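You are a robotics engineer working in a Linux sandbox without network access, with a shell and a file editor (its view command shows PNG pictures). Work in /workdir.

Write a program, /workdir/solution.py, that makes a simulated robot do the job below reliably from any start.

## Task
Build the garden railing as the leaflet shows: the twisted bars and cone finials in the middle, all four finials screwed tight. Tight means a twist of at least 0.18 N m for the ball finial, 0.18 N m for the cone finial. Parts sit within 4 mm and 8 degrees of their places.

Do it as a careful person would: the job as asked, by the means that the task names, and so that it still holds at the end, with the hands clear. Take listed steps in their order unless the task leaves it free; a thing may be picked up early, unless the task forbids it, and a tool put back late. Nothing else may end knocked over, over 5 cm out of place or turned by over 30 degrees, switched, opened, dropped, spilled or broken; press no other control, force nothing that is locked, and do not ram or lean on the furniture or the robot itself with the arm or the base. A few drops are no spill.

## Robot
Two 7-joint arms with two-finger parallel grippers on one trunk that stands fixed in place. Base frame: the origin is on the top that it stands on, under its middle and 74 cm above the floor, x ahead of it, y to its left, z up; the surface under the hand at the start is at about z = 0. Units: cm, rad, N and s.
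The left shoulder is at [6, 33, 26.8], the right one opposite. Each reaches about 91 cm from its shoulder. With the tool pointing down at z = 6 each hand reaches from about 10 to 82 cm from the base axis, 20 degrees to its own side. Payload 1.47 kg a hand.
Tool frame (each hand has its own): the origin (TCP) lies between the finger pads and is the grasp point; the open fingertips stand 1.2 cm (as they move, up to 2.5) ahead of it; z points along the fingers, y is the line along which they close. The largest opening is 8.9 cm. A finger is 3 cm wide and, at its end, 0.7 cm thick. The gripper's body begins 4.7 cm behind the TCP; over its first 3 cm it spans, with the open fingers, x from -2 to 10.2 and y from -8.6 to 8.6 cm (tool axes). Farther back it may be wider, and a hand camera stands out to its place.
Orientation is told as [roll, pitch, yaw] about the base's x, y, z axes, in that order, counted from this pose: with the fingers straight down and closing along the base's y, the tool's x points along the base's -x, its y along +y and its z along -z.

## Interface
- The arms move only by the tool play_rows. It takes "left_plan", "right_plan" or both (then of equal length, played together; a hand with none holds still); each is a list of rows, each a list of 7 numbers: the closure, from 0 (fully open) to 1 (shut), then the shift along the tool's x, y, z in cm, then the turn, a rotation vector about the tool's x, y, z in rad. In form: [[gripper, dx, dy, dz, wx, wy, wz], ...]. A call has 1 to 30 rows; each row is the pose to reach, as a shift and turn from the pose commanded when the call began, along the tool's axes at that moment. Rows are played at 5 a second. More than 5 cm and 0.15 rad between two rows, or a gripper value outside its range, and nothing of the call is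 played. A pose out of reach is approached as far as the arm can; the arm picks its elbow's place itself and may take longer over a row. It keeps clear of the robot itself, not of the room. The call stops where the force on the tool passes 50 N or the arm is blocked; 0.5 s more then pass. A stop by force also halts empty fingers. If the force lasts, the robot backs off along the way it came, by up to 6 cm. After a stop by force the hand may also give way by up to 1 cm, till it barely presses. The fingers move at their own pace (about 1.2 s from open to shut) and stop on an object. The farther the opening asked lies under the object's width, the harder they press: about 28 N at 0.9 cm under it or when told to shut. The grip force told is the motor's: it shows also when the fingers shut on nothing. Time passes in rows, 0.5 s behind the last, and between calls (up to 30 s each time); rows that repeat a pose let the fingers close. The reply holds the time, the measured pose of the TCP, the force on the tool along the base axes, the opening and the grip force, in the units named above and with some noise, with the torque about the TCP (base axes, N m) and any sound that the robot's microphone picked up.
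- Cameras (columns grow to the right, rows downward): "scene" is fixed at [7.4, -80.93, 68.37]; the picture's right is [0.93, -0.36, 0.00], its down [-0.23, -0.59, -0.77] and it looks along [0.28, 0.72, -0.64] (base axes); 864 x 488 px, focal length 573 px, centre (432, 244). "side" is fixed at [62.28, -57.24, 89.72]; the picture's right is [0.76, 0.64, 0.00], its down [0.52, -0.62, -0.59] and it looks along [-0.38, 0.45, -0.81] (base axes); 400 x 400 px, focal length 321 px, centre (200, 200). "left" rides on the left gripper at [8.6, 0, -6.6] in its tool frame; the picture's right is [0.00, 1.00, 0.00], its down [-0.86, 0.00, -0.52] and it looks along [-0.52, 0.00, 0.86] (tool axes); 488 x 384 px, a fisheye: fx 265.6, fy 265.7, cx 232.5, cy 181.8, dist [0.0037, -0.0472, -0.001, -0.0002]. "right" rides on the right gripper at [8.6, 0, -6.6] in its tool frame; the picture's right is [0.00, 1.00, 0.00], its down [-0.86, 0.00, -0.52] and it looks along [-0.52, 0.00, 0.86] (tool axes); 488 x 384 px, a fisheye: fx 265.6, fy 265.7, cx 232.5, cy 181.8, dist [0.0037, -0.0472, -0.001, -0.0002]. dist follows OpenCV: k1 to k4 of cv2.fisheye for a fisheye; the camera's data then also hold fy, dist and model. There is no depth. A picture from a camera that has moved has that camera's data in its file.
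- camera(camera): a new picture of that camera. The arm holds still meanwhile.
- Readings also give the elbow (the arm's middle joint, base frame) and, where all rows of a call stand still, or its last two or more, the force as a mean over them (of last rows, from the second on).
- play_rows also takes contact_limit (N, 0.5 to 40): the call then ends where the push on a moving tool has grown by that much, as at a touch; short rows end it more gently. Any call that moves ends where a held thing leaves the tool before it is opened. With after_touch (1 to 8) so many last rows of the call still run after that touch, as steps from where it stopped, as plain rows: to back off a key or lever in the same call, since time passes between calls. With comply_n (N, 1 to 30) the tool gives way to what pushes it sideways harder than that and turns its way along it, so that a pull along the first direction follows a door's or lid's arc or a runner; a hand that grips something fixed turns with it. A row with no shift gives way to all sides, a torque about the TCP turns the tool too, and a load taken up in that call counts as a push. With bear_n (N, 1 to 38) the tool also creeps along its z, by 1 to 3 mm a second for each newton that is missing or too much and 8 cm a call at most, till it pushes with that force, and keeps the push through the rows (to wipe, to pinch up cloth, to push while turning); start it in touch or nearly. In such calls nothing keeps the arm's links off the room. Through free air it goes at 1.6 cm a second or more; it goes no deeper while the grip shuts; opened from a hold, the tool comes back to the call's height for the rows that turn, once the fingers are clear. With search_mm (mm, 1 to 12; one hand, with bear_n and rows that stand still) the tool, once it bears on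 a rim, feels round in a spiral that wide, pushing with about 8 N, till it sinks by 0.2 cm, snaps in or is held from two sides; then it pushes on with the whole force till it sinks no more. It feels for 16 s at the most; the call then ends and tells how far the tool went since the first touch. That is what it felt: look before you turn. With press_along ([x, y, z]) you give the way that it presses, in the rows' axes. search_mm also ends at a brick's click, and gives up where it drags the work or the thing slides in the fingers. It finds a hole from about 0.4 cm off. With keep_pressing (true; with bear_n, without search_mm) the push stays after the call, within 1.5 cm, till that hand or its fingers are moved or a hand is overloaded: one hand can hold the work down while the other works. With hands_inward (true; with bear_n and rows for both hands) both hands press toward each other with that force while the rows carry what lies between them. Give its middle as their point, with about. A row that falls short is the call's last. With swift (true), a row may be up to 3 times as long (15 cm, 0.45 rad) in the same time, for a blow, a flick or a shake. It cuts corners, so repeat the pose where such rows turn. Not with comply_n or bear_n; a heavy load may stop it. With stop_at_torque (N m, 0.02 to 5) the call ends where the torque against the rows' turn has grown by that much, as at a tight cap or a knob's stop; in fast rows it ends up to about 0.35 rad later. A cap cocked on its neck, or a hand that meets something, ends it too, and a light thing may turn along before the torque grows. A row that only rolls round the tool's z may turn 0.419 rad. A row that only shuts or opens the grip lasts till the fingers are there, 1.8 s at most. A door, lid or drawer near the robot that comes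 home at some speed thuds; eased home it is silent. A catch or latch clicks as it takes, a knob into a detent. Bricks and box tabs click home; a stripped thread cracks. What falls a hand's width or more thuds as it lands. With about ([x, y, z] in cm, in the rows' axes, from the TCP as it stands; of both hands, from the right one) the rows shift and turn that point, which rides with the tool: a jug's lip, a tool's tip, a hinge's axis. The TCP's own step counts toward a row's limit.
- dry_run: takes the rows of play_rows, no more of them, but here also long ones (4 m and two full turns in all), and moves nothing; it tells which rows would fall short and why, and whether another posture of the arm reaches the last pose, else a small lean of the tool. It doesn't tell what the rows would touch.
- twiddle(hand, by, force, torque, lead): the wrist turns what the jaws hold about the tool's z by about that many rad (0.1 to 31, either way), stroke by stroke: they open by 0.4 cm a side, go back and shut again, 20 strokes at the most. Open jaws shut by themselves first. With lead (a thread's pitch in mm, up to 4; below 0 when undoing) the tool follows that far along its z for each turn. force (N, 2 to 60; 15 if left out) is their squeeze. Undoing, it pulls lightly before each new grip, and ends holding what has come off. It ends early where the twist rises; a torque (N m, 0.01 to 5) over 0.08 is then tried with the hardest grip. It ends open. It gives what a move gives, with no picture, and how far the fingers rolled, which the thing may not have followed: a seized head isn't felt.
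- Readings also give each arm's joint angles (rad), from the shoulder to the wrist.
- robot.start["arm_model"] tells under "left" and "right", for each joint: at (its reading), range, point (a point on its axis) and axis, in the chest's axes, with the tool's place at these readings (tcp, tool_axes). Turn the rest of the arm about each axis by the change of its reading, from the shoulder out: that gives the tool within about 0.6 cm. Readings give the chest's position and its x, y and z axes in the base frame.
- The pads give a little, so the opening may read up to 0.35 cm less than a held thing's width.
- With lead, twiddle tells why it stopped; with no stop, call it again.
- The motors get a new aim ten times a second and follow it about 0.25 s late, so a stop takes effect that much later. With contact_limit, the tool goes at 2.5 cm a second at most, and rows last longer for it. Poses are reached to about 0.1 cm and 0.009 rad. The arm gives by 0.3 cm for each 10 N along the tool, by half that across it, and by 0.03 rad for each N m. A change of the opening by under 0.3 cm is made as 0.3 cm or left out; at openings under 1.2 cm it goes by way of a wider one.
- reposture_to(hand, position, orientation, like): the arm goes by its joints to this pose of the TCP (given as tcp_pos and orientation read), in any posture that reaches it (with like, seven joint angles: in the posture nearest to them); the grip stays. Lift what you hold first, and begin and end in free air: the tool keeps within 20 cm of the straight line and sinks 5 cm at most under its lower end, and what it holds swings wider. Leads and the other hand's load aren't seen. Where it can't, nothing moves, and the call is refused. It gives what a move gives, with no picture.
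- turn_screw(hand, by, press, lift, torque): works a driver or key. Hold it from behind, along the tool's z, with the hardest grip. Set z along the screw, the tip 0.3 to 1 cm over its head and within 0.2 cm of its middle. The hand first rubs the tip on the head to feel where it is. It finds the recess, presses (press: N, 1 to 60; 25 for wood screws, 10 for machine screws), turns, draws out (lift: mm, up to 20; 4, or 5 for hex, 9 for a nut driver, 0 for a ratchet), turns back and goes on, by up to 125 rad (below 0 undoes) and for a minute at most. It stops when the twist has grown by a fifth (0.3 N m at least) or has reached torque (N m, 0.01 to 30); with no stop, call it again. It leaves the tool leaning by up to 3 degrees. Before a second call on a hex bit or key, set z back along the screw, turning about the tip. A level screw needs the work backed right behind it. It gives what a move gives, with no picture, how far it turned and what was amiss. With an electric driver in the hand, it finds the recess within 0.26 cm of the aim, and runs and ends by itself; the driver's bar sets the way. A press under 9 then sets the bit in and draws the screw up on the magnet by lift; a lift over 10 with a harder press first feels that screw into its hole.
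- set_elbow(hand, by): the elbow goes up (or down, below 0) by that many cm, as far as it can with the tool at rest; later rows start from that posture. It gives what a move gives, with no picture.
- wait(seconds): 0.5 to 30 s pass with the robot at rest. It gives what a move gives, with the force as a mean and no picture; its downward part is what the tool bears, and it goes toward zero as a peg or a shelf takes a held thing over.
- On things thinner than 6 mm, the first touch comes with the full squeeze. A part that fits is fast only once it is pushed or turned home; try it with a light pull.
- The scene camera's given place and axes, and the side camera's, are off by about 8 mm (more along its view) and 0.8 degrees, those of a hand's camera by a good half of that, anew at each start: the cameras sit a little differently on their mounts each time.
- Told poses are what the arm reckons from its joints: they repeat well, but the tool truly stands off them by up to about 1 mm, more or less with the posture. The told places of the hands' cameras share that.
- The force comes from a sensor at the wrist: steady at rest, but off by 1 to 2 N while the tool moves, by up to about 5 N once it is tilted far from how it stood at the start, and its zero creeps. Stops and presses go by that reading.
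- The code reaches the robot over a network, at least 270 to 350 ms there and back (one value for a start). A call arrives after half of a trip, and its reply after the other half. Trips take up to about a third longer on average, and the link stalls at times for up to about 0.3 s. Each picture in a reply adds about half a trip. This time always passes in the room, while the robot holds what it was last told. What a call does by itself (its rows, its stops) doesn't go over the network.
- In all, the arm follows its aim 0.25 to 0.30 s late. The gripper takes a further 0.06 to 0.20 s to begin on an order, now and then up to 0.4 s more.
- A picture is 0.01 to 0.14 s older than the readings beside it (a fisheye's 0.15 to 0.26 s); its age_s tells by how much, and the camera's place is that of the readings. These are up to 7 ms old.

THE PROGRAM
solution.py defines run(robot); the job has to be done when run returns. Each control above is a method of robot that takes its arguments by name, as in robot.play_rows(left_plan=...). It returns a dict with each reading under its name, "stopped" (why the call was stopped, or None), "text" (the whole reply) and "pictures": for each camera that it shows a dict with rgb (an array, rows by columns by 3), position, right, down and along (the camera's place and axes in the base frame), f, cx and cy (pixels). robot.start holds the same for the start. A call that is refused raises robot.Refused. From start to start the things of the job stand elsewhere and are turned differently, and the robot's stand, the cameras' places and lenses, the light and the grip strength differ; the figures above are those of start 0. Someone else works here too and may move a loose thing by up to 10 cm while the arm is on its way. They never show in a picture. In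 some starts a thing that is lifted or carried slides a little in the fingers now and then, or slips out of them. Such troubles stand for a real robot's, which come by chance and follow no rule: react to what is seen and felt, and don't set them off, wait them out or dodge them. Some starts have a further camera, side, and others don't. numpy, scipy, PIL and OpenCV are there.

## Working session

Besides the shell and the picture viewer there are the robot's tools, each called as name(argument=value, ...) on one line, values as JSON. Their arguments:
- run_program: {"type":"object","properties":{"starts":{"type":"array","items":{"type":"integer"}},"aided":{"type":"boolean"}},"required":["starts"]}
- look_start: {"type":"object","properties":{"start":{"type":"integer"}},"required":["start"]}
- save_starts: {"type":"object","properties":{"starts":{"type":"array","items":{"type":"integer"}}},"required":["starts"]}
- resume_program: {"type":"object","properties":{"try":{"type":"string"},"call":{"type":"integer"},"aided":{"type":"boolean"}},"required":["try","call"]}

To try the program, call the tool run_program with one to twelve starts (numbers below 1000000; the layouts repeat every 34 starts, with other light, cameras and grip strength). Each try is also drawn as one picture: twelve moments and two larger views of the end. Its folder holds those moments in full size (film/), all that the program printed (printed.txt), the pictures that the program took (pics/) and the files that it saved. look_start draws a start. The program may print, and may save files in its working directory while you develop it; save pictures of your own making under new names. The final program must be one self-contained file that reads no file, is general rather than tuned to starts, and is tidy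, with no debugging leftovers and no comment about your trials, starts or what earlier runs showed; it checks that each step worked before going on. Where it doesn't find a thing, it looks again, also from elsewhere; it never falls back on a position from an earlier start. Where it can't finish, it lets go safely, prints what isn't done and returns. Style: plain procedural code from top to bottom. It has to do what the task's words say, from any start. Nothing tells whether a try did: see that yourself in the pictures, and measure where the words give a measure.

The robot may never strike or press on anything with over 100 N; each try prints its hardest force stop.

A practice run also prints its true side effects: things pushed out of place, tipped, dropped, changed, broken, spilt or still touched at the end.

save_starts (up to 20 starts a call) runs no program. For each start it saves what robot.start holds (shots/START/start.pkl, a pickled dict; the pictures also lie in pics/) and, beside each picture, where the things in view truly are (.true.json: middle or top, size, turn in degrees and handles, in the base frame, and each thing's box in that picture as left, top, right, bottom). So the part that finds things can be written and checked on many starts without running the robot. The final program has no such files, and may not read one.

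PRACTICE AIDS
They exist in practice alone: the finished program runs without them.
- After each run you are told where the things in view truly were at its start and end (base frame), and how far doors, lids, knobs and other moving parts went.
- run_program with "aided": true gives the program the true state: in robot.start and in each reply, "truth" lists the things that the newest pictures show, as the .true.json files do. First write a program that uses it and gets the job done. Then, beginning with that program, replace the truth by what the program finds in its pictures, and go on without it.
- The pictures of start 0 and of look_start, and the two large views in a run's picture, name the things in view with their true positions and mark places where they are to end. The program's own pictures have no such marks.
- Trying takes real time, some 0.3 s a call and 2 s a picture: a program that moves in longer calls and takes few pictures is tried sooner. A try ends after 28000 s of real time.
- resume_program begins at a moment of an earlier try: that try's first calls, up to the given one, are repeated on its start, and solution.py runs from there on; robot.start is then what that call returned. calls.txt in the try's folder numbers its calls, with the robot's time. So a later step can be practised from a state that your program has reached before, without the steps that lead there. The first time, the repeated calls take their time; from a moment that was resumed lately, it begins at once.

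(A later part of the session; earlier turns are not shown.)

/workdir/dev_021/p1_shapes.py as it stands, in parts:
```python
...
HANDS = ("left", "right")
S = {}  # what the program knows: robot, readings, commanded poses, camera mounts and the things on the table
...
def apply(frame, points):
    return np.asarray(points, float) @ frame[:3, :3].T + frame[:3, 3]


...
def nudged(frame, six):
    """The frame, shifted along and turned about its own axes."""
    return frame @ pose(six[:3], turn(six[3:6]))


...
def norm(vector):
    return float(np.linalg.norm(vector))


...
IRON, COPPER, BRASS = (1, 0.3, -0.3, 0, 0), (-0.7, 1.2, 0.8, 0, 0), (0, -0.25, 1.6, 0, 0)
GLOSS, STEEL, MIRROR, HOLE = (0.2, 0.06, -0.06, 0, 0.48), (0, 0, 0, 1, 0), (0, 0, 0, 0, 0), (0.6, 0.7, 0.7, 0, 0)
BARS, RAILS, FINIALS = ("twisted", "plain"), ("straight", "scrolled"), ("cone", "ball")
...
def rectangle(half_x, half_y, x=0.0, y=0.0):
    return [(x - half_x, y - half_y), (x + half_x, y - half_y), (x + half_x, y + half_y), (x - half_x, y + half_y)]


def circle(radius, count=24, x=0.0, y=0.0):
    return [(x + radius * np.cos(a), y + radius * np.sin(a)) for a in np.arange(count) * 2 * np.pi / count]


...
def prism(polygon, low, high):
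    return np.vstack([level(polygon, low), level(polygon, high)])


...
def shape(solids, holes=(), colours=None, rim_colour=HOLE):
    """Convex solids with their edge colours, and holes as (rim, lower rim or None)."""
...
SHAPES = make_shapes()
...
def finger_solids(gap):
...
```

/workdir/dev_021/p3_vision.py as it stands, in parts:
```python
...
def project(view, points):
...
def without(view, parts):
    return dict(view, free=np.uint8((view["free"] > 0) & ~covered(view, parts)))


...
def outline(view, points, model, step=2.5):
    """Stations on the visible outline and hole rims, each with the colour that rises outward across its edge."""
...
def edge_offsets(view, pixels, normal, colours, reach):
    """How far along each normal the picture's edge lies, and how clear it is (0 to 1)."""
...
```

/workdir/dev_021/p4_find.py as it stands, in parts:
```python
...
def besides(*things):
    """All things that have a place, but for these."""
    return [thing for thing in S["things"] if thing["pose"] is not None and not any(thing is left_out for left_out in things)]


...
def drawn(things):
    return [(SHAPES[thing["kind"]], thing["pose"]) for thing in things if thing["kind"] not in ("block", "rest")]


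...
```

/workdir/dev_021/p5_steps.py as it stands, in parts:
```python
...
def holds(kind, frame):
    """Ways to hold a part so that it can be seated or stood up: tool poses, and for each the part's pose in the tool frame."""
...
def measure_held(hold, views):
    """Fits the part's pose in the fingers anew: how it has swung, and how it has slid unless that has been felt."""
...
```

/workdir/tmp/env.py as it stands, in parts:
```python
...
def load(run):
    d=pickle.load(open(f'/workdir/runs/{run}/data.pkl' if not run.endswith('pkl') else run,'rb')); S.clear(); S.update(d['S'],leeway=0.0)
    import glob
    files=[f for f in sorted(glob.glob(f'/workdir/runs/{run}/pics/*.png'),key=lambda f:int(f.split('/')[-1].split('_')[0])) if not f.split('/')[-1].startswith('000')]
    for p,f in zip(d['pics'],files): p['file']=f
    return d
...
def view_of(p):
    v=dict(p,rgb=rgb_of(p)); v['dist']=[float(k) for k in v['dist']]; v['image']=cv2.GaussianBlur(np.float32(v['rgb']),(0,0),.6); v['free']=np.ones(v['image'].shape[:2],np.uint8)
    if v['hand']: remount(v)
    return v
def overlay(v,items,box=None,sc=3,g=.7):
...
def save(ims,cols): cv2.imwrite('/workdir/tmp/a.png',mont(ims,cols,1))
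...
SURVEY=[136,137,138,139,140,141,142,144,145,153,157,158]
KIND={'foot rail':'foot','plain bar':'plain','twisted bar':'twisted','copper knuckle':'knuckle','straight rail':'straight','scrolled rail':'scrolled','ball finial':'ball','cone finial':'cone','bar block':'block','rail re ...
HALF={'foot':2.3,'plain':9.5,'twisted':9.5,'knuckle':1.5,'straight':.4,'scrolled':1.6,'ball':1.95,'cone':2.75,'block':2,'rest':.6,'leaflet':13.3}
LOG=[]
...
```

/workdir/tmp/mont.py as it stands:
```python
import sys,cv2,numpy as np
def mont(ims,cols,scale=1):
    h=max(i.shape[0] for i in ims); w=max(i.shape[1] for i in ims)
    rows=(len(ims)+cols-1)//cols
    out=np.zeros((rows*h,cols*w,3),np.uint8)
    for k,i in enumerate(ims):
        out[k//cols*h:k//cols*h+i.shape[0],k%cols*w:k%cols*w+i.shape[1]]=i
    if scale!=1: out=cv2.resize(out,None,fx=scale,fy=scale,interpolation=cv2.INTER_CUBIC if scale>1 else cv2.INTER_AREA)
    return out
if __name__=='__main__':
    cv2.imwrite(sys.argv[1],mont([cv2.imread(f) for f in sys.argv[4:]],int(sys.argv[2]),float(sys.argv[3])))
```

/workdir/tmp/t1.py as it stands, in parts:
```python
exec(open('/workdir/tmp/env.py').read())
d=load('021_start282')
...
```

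View /workdir/tmp/a.png

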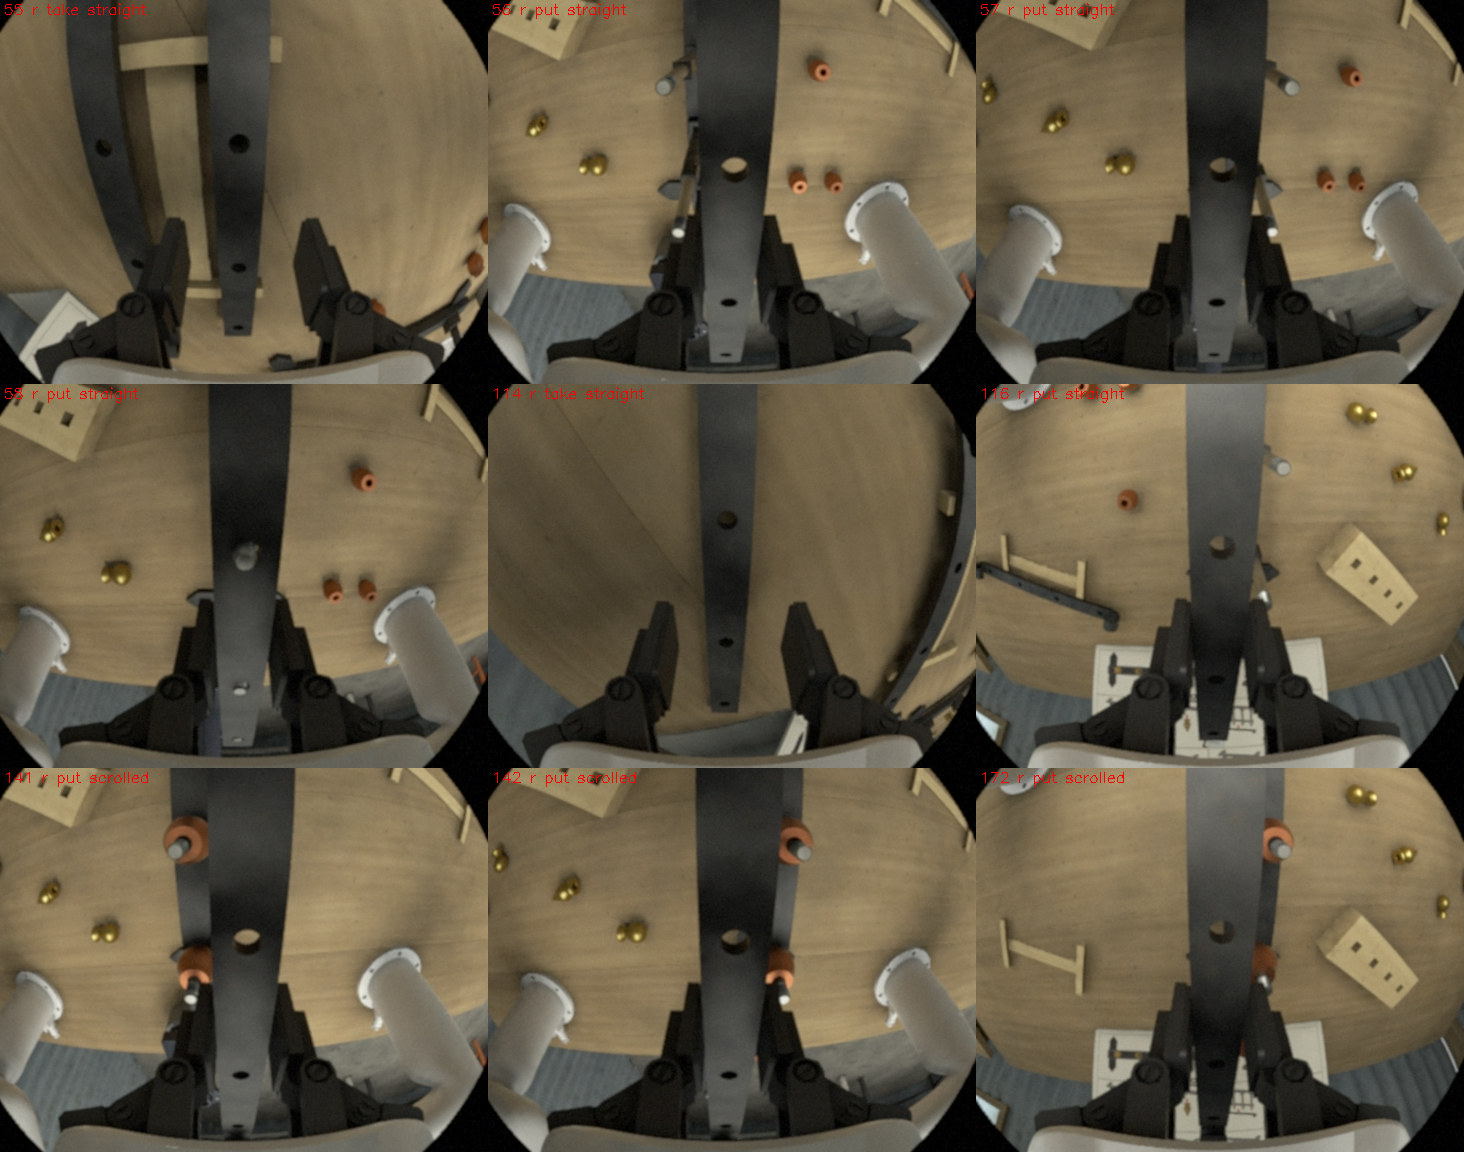

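```bash
cd /workdir && cat > tmp/t2.py <<'E'
exec(open('/workdir/tmp/env.py').read())
d=load('021_start285'); ims=[]
for kind,idx in (('straight',(56,57)),('straight',(115,116)),('scrolled',(141,142))):
    views=[view_of(d['pics'][i]) for i in idx]
    S['reply']={'right_finger_gap':2.4}
    S['things']=[t for t in S['things'] if t['kind']=='foot' or t['kind'] in BARS]
    h=holds(kind,np.eye(4))[0]; hold=dict(h,held=h['helds'][0],gripped=h['helds'][0],hand='right')
    LOG.clear(); measure_held(hold,views); print(kind,idx,LOG, hold['held'][:3,3])
    v=views[0]; vv=without(v,drawn(besides()))
    m=outline(vv,apply(v['tool']@hold['held'],SHAPES[kind]['points']),SHAPES[kind])
    off,w=edge_offsets(vv,m[3],m[4],m[5],3)
    im=overlay(vv,[],(150,0,330,384),3)
    for p,n,o,ww in zip(m[3],m[4],off,w):
        q=((p-(150,0)+.5)*3-.5); cv2.circle(im,(int(q[0]),int(q[1])),1,(0,255,0) if abs(o)<.9 and ww>0 else (0,0,255),-1)
    ims.append(im)
    side=(abs(m[4][:,0])>.9); print(np.c_[m[3][side],off[side],w[side]][::8].round(1).tolist())
save(ims,3)
E
python3 tmp/t2.py
```

```text
straight (56, 57) [('held', 'straight', 3, np.float64(0.43), array([ 0.  ,  0.05,  0.46, -0.  ,  0.  , -0.01]))] [-0.003  0.048  2.163]
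[[291.4, 2.6, -0.2, 1.0], [290.3, 40.1, 0.3, 1.0], [288.2, 78.6, 0.3, 1.0], [285.4, 115.8, -0.3, 1.0], [282.2, 150.3, -0.9, 1.0], [278.8, 181.3, -0.5, 1.0], [262.5, 297.3, 1.1, 0.0], [260.5, 309.0, -0.2, 0.0], [258.7, 319.1, 1.2, 0.0], [257.1, 328.0, 1.4, 0.0], [255.6, 335.8, 1.8, 0.0], [254.2, 342.8, 1.5, 0.0], [253.0, 348.9, 2.5, 0.0], [251.9, 354.4, -3.5, 0.0], [250.8, 359.4, -2.6, 0.0], [221.3, 358.9, 3.2, 0.0], [220.9, 353.9, -3.5, 0.0], [220.5, 348.4, 0.1, 0.4], [220.1, 342.2, -0.0, 0.0], [219.6, 335.2, -3.4, 0.0], [219.0, 327.3, 1.5, 0.0], [218.4, 318.4, -0.8, 0.0], [259.6, 170.3, -1.8, 0.4]]
straight (115, 116) [('held', 'straight', 3, np.float64(0.67), array([-0.06,  0.22,  0.07, -0.  ,  0.01, -0.  ])), ('held', 'straight', 1, np.float64(0.63), array([-0.02,  0.23,  0.  ,  0.  ,  0.01, -0.  ]))] [0.027 0.229 2.62 ]
[[288.5, 0.1, 1.0, 1.0], [287.8, 36.7, 0.9, 1.0], [286.1, 74.3, 0.5, 1.0], [283.8, 110.9, 0.4, 1.0], [281.1, 144.9, 0.4, 1.0], [278.2, 175.5, -0.1, 1.0], [275.3, 202.6, -0.0, 1.0], [260.0, 313.6, -3.1, 1.0], [258.5, 322.7, -3.1, 1.0], [257.1, 330.6, -2.9, 1.0], [255.8, 337.7, -2.6, 1.0], [254.7, 344.0, -3.1, 1.0], [253.6, 349.6, -2.5, 1.0], [252.6, 354.7, -3.2, 0.5], [223.5, 351.8, 0.0, 1.0], [223.1, 346.4, 0.5, 1.0], [222.7, 340.4, -0.1, 1.0], [222.2, 333.7, -0.4, 0.9], [221.6, 326.1, 0.0, 1.0], [221.0, 317.6, -0.7, 1.0], [220.3, 307.9, -0.9, 1.0], [219.6, 296.8, -0.5, 1.0], [218.8, 284.1, -0.6, 1.0], [232.8, 164.0, -1.6, 0.7], [259.0, 166.1, -0.4, 1.0]]
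scrolled (141, 142) [('held', 'scrolled', 3, np.float64(0.4), array([-0.02,  0.04,  0.78, -0.  ,  0.01, -0.01]))] [0.028 0.04  1.838]
[[294.4, 4.2, 0.0, 1.0], [293.1, 43.2, 0.0, 1.0], [290.7, 83.1, 0.2, 1.0], [287.5, 121.3, -0.1, 1.0], [284.0, 156.4, -0.6, 1.0], [280.3, 187.7, -0.3, 1.0], [262.5, 304.9, 1.0, 0.0], [260.5, 315.8, 1.7, 0.0], [258.6, 325.3, 1.1, 0.0], [257.0, 333.6, 0.6, 0.0], [255.5, 340.9, 1.9, 0.0], [254.1, 347.3, 1.9, 0.0], [252.9, 353.1, -2.5, 0.0], [251.8, 358.2, -2.6, 0.0], [250.8, 362.8, -3.5, 0.0], [221.1, 361.2, -3.5, 0.0], [220.7, 356.5, -3.5, 0.0], [220.3, 351.2, 0.1, 0.7], [219.8, 345.2, 0.9, 0.0], [219.3, 338.5, -0.6, 0.0], [218.8, 331.0, 0.2, 0.0], [218.1, 322.4, 2.4, 0.0], [221.0, 368.2, -2.5, 0.0], [251.0, 367.8, -1.4, 0.0], [248.3, 304.7, -0.7, 1.0]]
```

View /workdir/tmp/a.png

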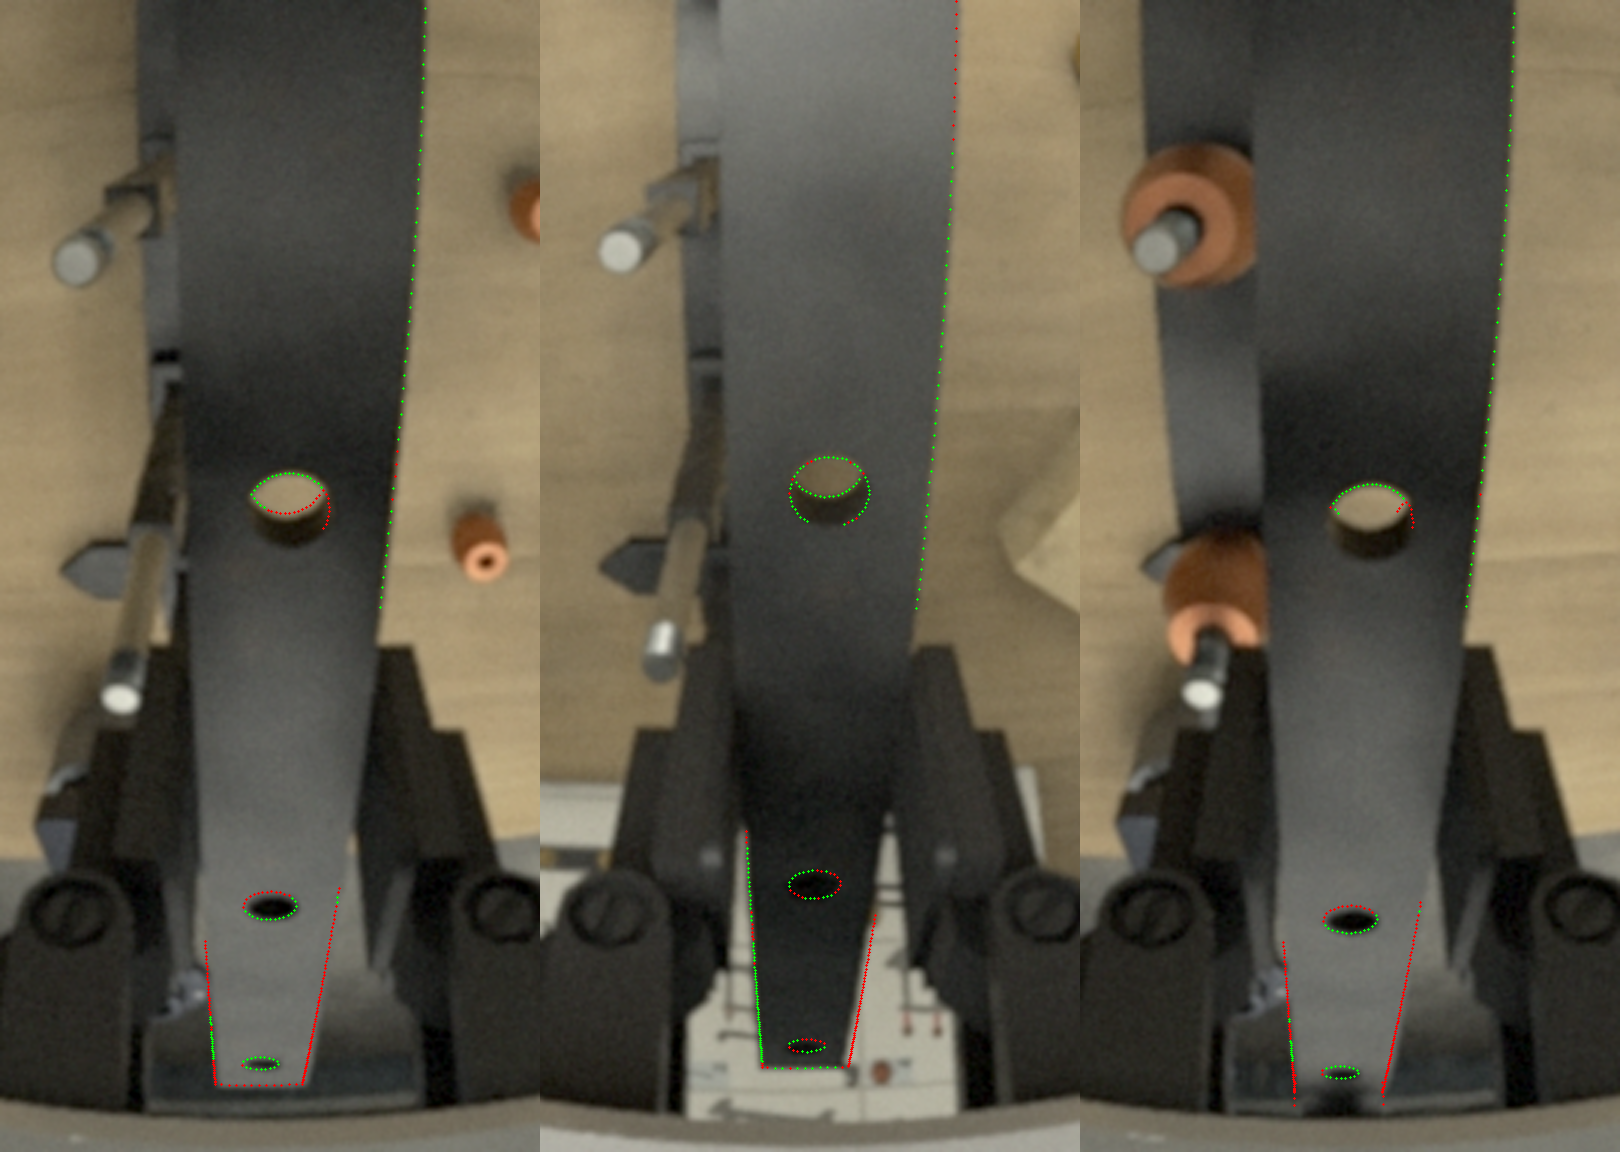

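```bash
cd /workdir && cat > tmp/t2.py <<'E'
exec(open('/workdir/tmp/env.py').read())
d=load('021_start285'); ims=[]
print(S['mount'], [d['pics'][i]['mount'] for i in (56,)])
S['things']=[t for t in S['things'] if t['kind']=='foot' or t['kind'] in BARS]
for kind,idx in (('straight',(56,57)),):
    views=[view_of(d['pics'][i]) for i in idx]
    S['reply']={'right_finger_gap':2.4}
    h=holds(kind,np.eye(4))[0]; hold=dict(h,held=h['helds'][0],gripped=h['helds'][0],hand='right')
    first=hold['held']
    LOG.clear(); measure_held(hold,views); print(kind,idx,LOG, hold['held'][:3,3])
    for v,held in ((views[0],first),(views[1],first),(views[1],hold['held'])):
        vv=without(v,drawn(besides()))
        m=outline(vv,apply(v['tool']@held,SHAPES[kind]['points']),SHAPES[kind])
        off,w=edge_offsets(vv,m[3],m[4],m[5],3)
        im=overlay(vv,[],(150,0,330,384),3)
        mask=cv2.resize(vv['free'][:384,150:330],None,fx=3,fy=3,interpolation=cv2.INTER_NEAREST); im[mask==0,0]=np.minimum(im[mask==0,0].astype(int)+50,255)
        for p,n,o,ww in zip(m[3],m[4],off,w):
            q=((p-(150,0)+.5)*3-.5); cv2.circle(im,(int(q[0]),int(q[1])),1,(0,255,0) if abs(o)<.9 and ww>0 else (0,0,255),-1)
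        ims.append(im)
save(ims,3)
E
python3 tmp/t2.py; grep -E "calibrate" runs/021_start285/log.txt
```

```text
{'left': array([-0.557, -0.039,  0.09 ,  0.004,  0.003, -0.004]), 'right': array([-0.278,  0.372,  0.016,  0.008, -0.004,  0.   ])} [array([-0.278,  0.372,  0.016,  0.008, -0.004,  0.   ])]
straight (56, 57) [('held', 'straight', 3, np.float64(0.43), array([ 0.  ,  0.05,  0.46, -0.  ,  0.  , -0.01]))] [-0.003  0.048  2.163]
[37 p8] calibrate 8 [ 0.18  -0.057  0.026  0.002  0.029  0.    -0.347 -0.004 -0.025  0.004 -0.001 -0.006 -0.244 -0.036 -0.123 -0.002 -0.005 -0.003] 0.88
[112 p20] calibrate 20 [-0.03  -0.115  0.001 -0.041 -0.067  0.024 -0.211 -0.036  0.115 -0.     0.003  0.002 -0.033  0.408  0.139  0.01   0.001  0.003] 0.76
```

View /workdir/tmp/a.png

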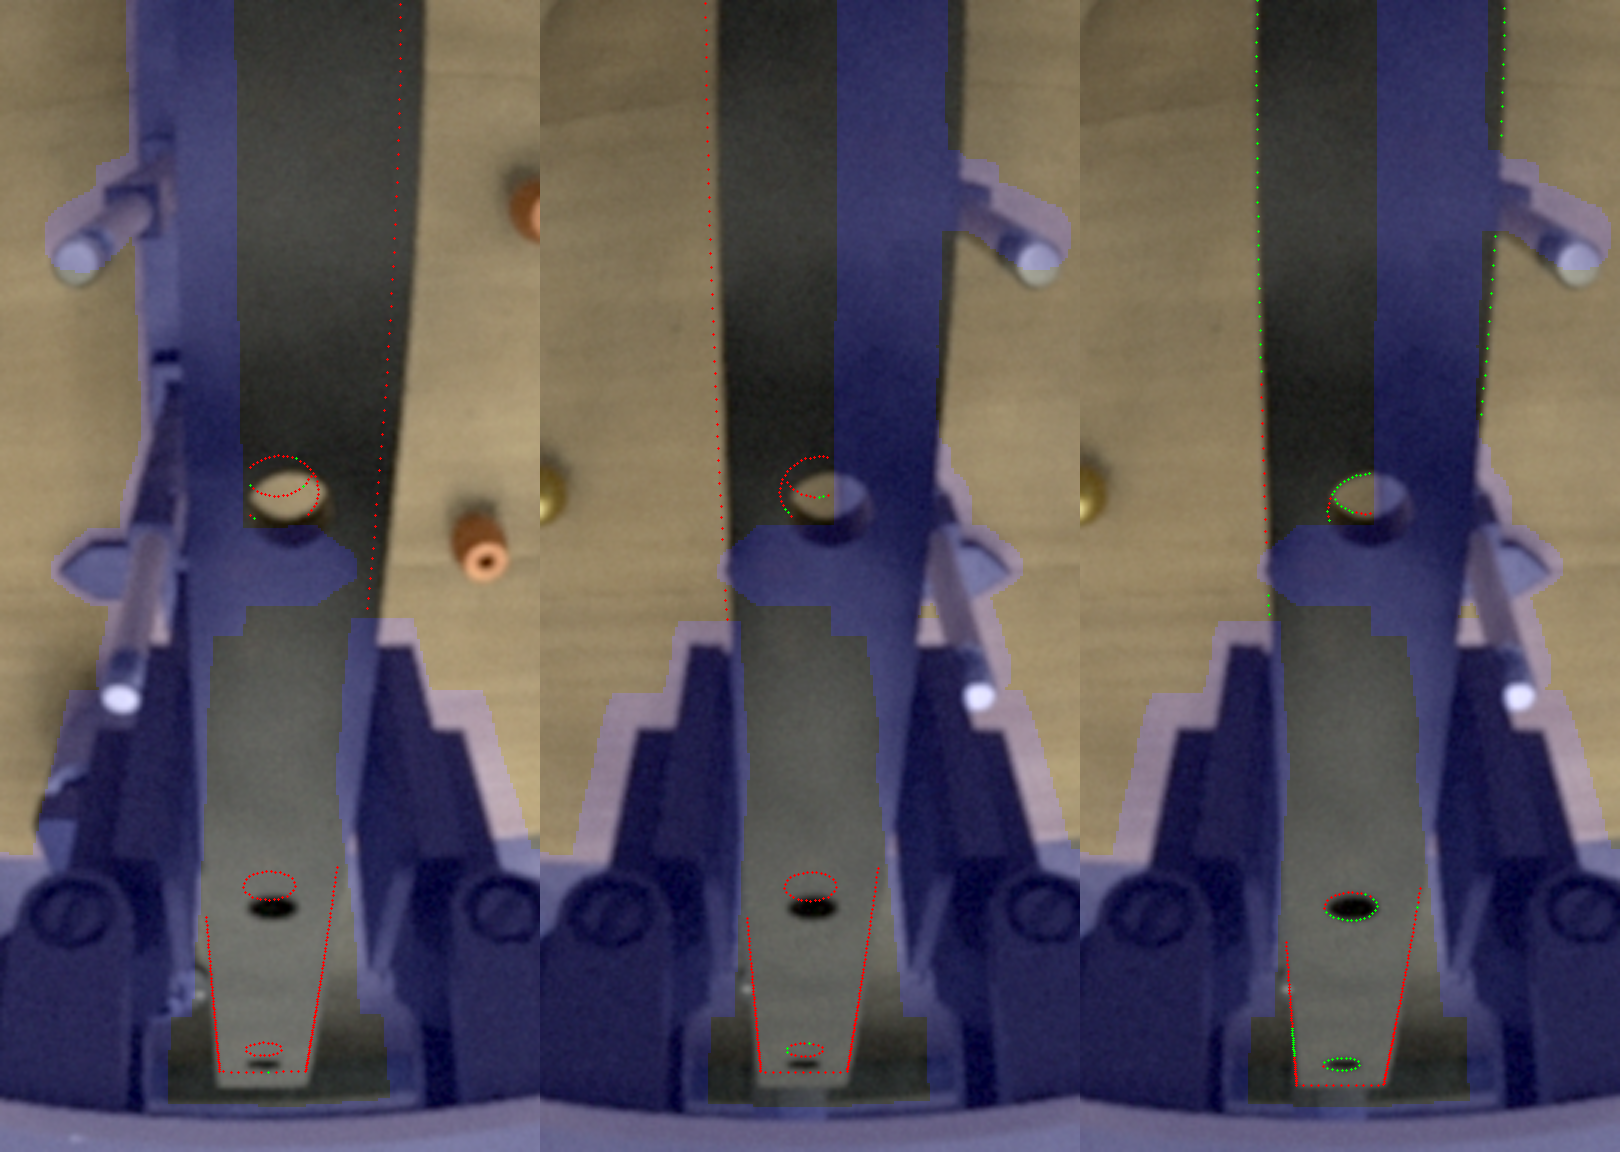

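```bash
cd /workdir && cat > tmp/t3.py <<'E'
exec(open('/workdir/tmp/env.py').read())
import glob
ims=[]
for run in ('021_start285','021_start286','021_start304'):
    d=load(run)
    p=[p for p in d['pics'][20:] if p['hand']=='right' and p['gap']>8.7 and p['label'].startswith(('study','block','over'))] or [p for p in d['pics'] if p['hand']=='right' and p['gap']>8.7]
    v=view_of(p[0]); v['free'][:]=1
    ims.append(overlay(v,[(shape(finger_solids(v['gap'])),v['tool'])],(60,190,420,384),4))
save(ims,1)
E
python3 tmp/t3.py
```

```text
(no output)
```

View /workdir/tmp/a.png

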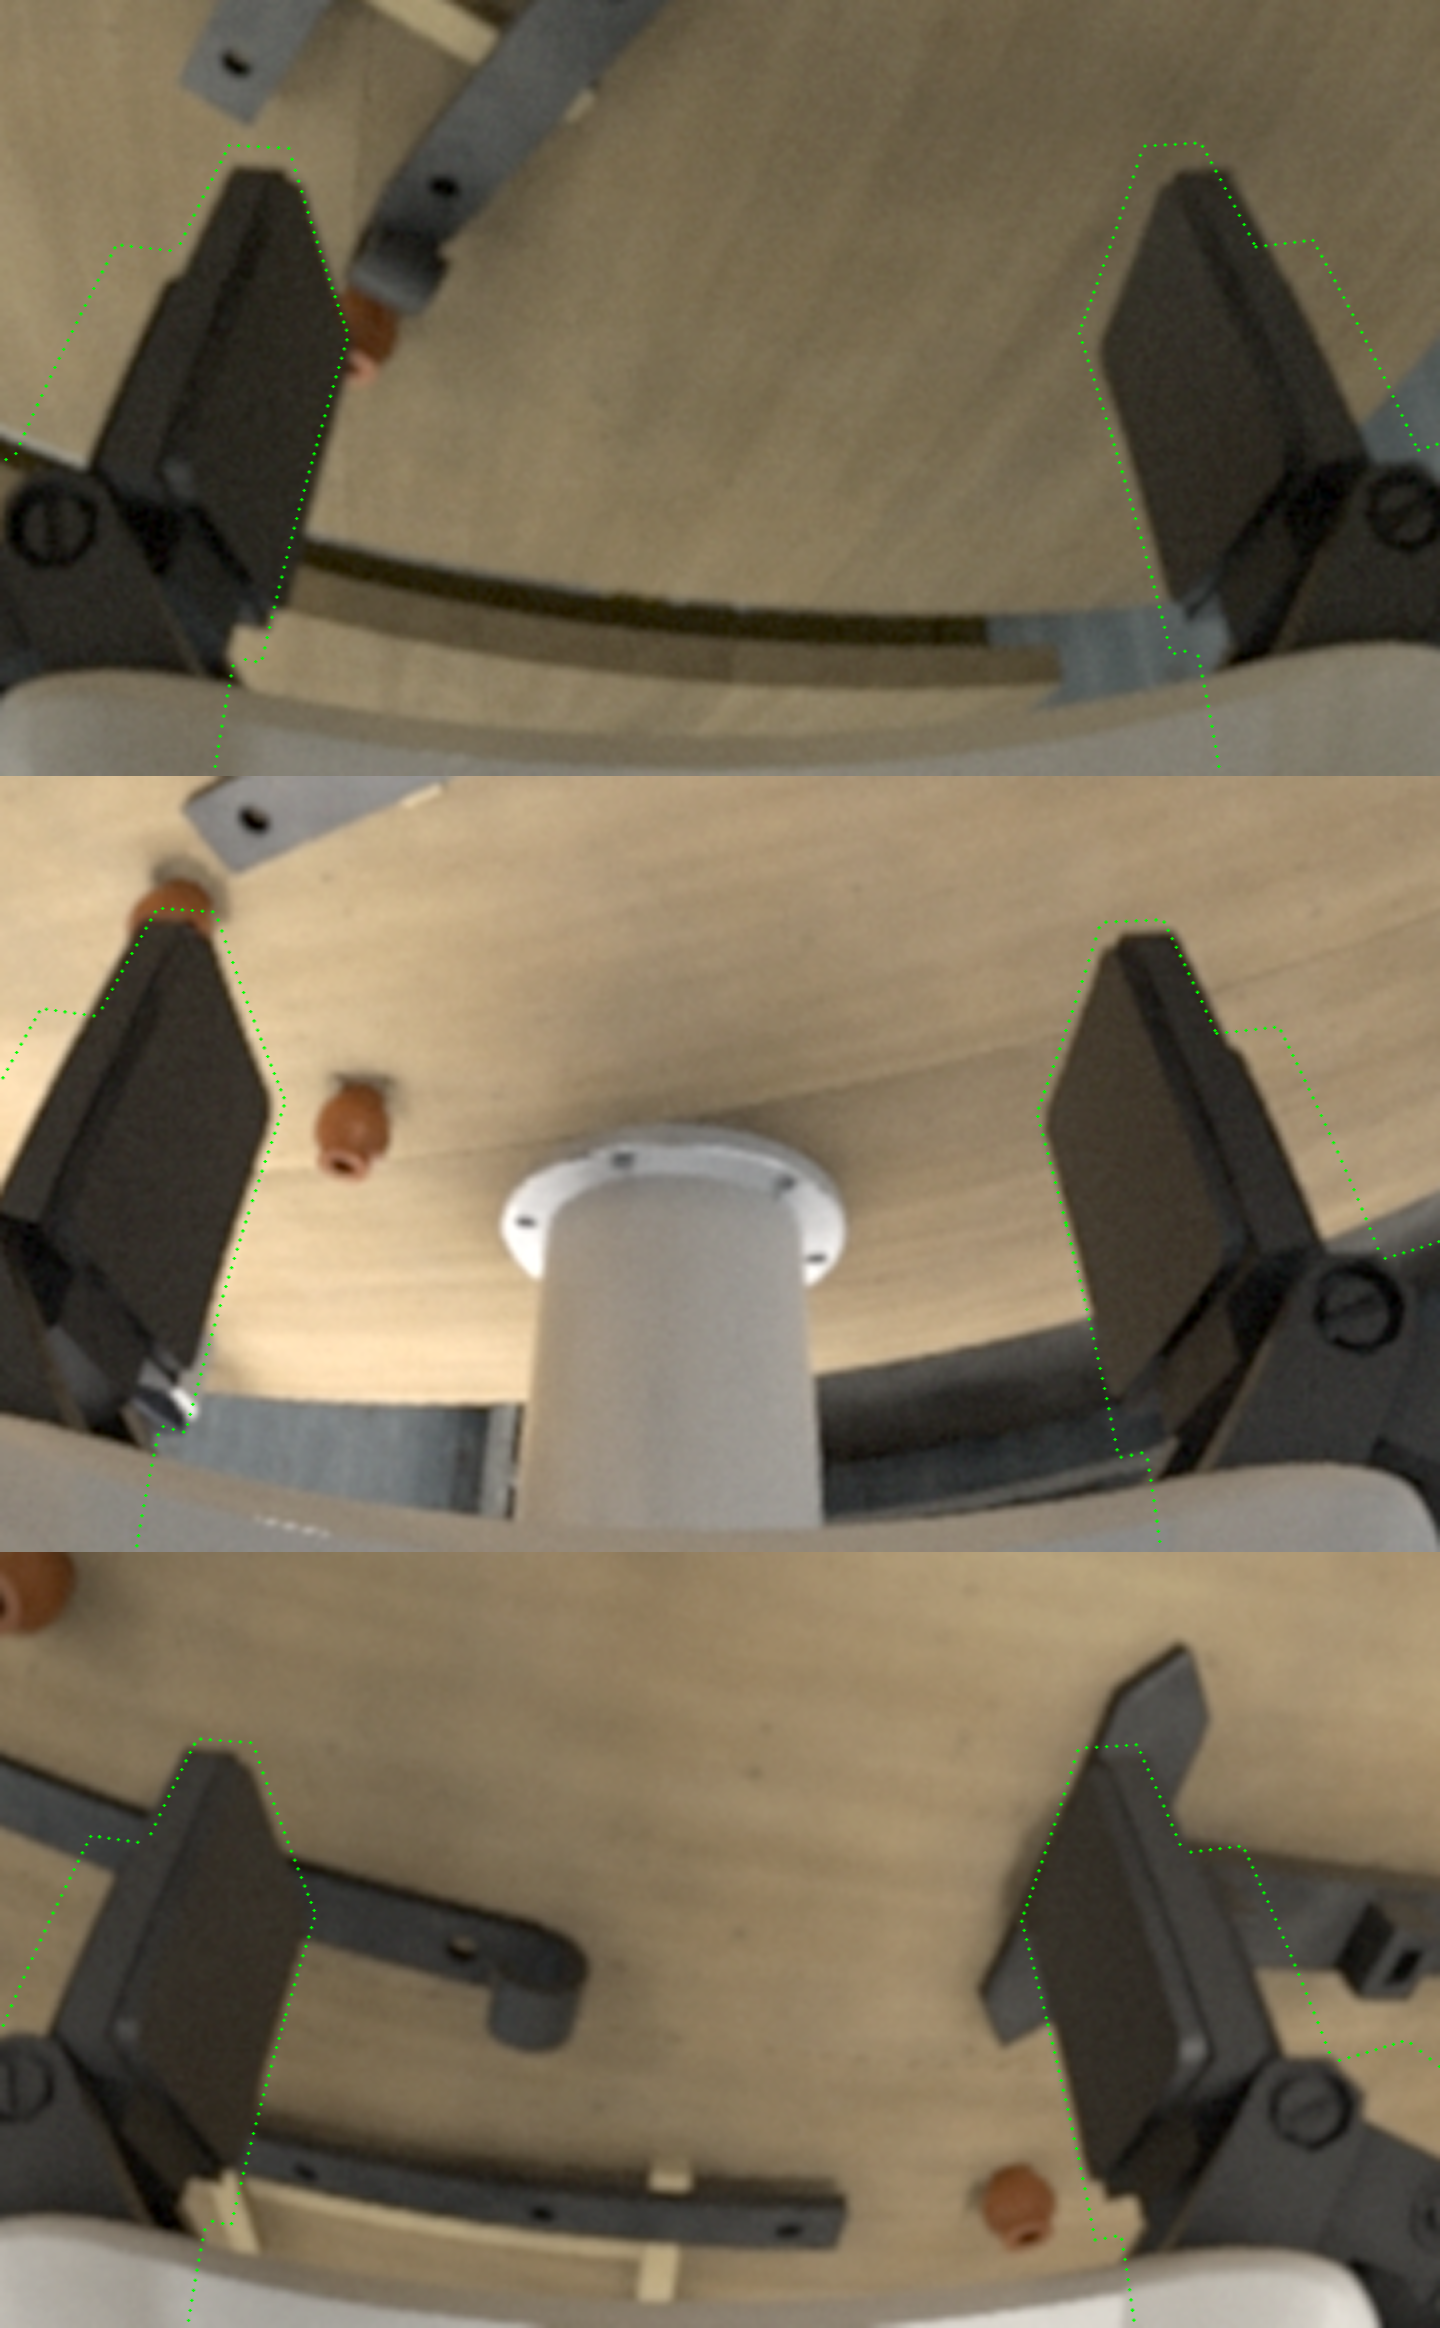

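```bash
cd /workdir && cat > tmp/t4.py <<'E'
exec(open('/workdir/tmp/env.py').read())
import glob,os
from scipy.optimize import least_squares
runs=[os.path.basename(r) for r in sorted(glob.glob('runs/019_*')+glob.glob('runs/02[01]_*')) if '262' not in r]
D=[]
for run in runs:
    d=load(run)
    for hand in HANDS:
        P=[p for p in d['pics'][8:20] if p['hand']==hand]
        V=[view_of(p) for p in P]
        im=np.median([v['image']/np.median(v['image']) for v in V],0)*110
        v=dict(V[0],image=np.float32(im),rgb=np.uint8(np.clip(im,0,255)),free=np.ones_like(V[0]['free']))
        D.append((run,hand,{k:v[k] for k in ('image','rgb','free','eye','tool','told','f','fy','cx','cy','dist','gap')},S['mount'][hand]))
pickle.dump(D,open('tmp/fingers.pkl','wb'))
print(len(D),sorted({round(e[2]['gap'],2) for e in D}))
print(np.std([e[3] for e in D],0),np.mean([e[3] for e in D],0))
E
python3 tmp/t4.py
cat > tmp/t5.py <<'E'
exec(open('/workdir/tmp/env.py').read())
from scipy.optimize import least_squares
D=pickle.load(open('tmp/fingers.pkl','rb'))
def model(p):
    w,y1,t,wp,y0,tp,ym=p
    plate=prism(rectangle(w,(y1-ym)/2,0,(y1+ym)/2),t-1.3,t); pad=prism(rectangle(wp,(ym-y0)/2,0,(ym+y0)/2),tp-1.3,tp)
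    back=np.vstack([prism(rectangle(wp,(ym-y0)/2,0,(ym+y0)/2),-3,tp-1.3),prism(rectangle(w+.3,(y1-ym)/2+.3,0,(y1+ym)/2+.3),-3,t-1.31)])
    return shape([s*(1,k,1) for s in (plate,pad,back) for k in (1,-1)],(),[IRON]*4+[MIRROR]*2)
p=np.array([1.4,5.14,1.1,1.35,4.46,1.05,4.6]); X=np.zeros((len(D),2))
for reach in (6,4,3,2,2):
    M=model(p); F=[]
    for k,(run,hand,v,m) in enumerate(D):
        v2=dict(v,eye=nudged(v['eye'],np.r_[X[k],0,0,0,0]))
        mk=outline(v2,apply(v['tool'],M['points']),M,1.5); off,w=edge_offsets(v2,mk[3],mk[4],mk[5],reach)
        F.append((mk,(mk[3]*mk[4]).sum(1)+off,w))
    def res(z):
        M=model(z[:7]); out=[]
        for k,((run,hand,v,m),(mk,e,w)) in enumerate(zip(D,F)):
            own=M['points'][mk[0]]*(1-mk[2])+M['points'][mk[1]]*mk[2]
            v2=dict(v,eye=nudged(v['eye'],np.r_[z[7+2*k:9+2*k],0,0,0,0]))
            out.append(((project(v2,apply(v['tool'],own))*mk[4]).sum(1)-e)*w)
        return np.concatenate(out+[z[7:]/.1,(z[:7]-p)/.1,z[7:].reshape(-1,2).mean(0)*1000])
    r=least_squares(res,np.r_[p,X.ravel()],loss='cauchy',f_scale=.7,max_nfev=6); p,X=r.x[:7],r.x[7:].reshape(-1,2)
    print(p.round(3),np.mean(abs(r.fun)<.9).round(2),X.std(0).round(3))
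for (run,hand,v,m),x in zip(D,X):
    if norm(x)>.09: print(run,hand,x.round(2))
pickle.dump((p,X),open('tmp/fp.pkl','wb'))
M=model(p); save([overlay(dict(D[k][2],eye=nudged(D[k][2]['eye'],np.r_[X[k],0,0,0,0])),[(M,D[k][2]['tool'])],(60,200,420,340),4) for k in (3,40,45)],1)
E
time python3 tmp/t5.py
```

```text
58 [8.87, 8.88, 8.89]
[0.281 0.229 0.486 0.005 0.005 0.005] [ 0.01   0.021 -0.209 -0.001  0.002 -0.   ]
[1.446 5.277 1.051 1.381 4.439 0.971 4.61 ] 0.76 [0.036 0.017]
[1.505 5.215 0.994 1.375 4.433 0.955 4.584] 0.91 [0.059 0.061]
[1.557 5.18  0.944 1.375 4.434 0.96  4.553] 0.94 [0.059 0.059]
[1.593 5.161 0.922 1.373 4.438 0.972 4.533] 0.94 [0.059 0.059]
[1.59  5.163 0.924 1.37  4.437 0.969 4.53 ] 0.94 [0.059 0.059]
019_start1043 right [ 0.13 -0.21]
019_start241 left [ 0.03 -0.1 ]
019_start245 left [-0.09  0.02]
020_start264 right [ 0.1  -0.05]
020_start266 left [-0.06 -0.12]
020_start267 left [ 0.01 -0.15]
020_start267 right [-0.09 -0.03]
020_start269 left [-0.14 -0.07]
021_start282 left [-0.14  0.04]
021_start284 left [-0.12 -0.06]
021_start285 right [-0.16 -0.21]
021_start293 right [ 0.03 -0.13]
021_start304 left [-0.09 -0.02]
real	0m15.042s
user	0m19.471s
sys	0m0.202s
```

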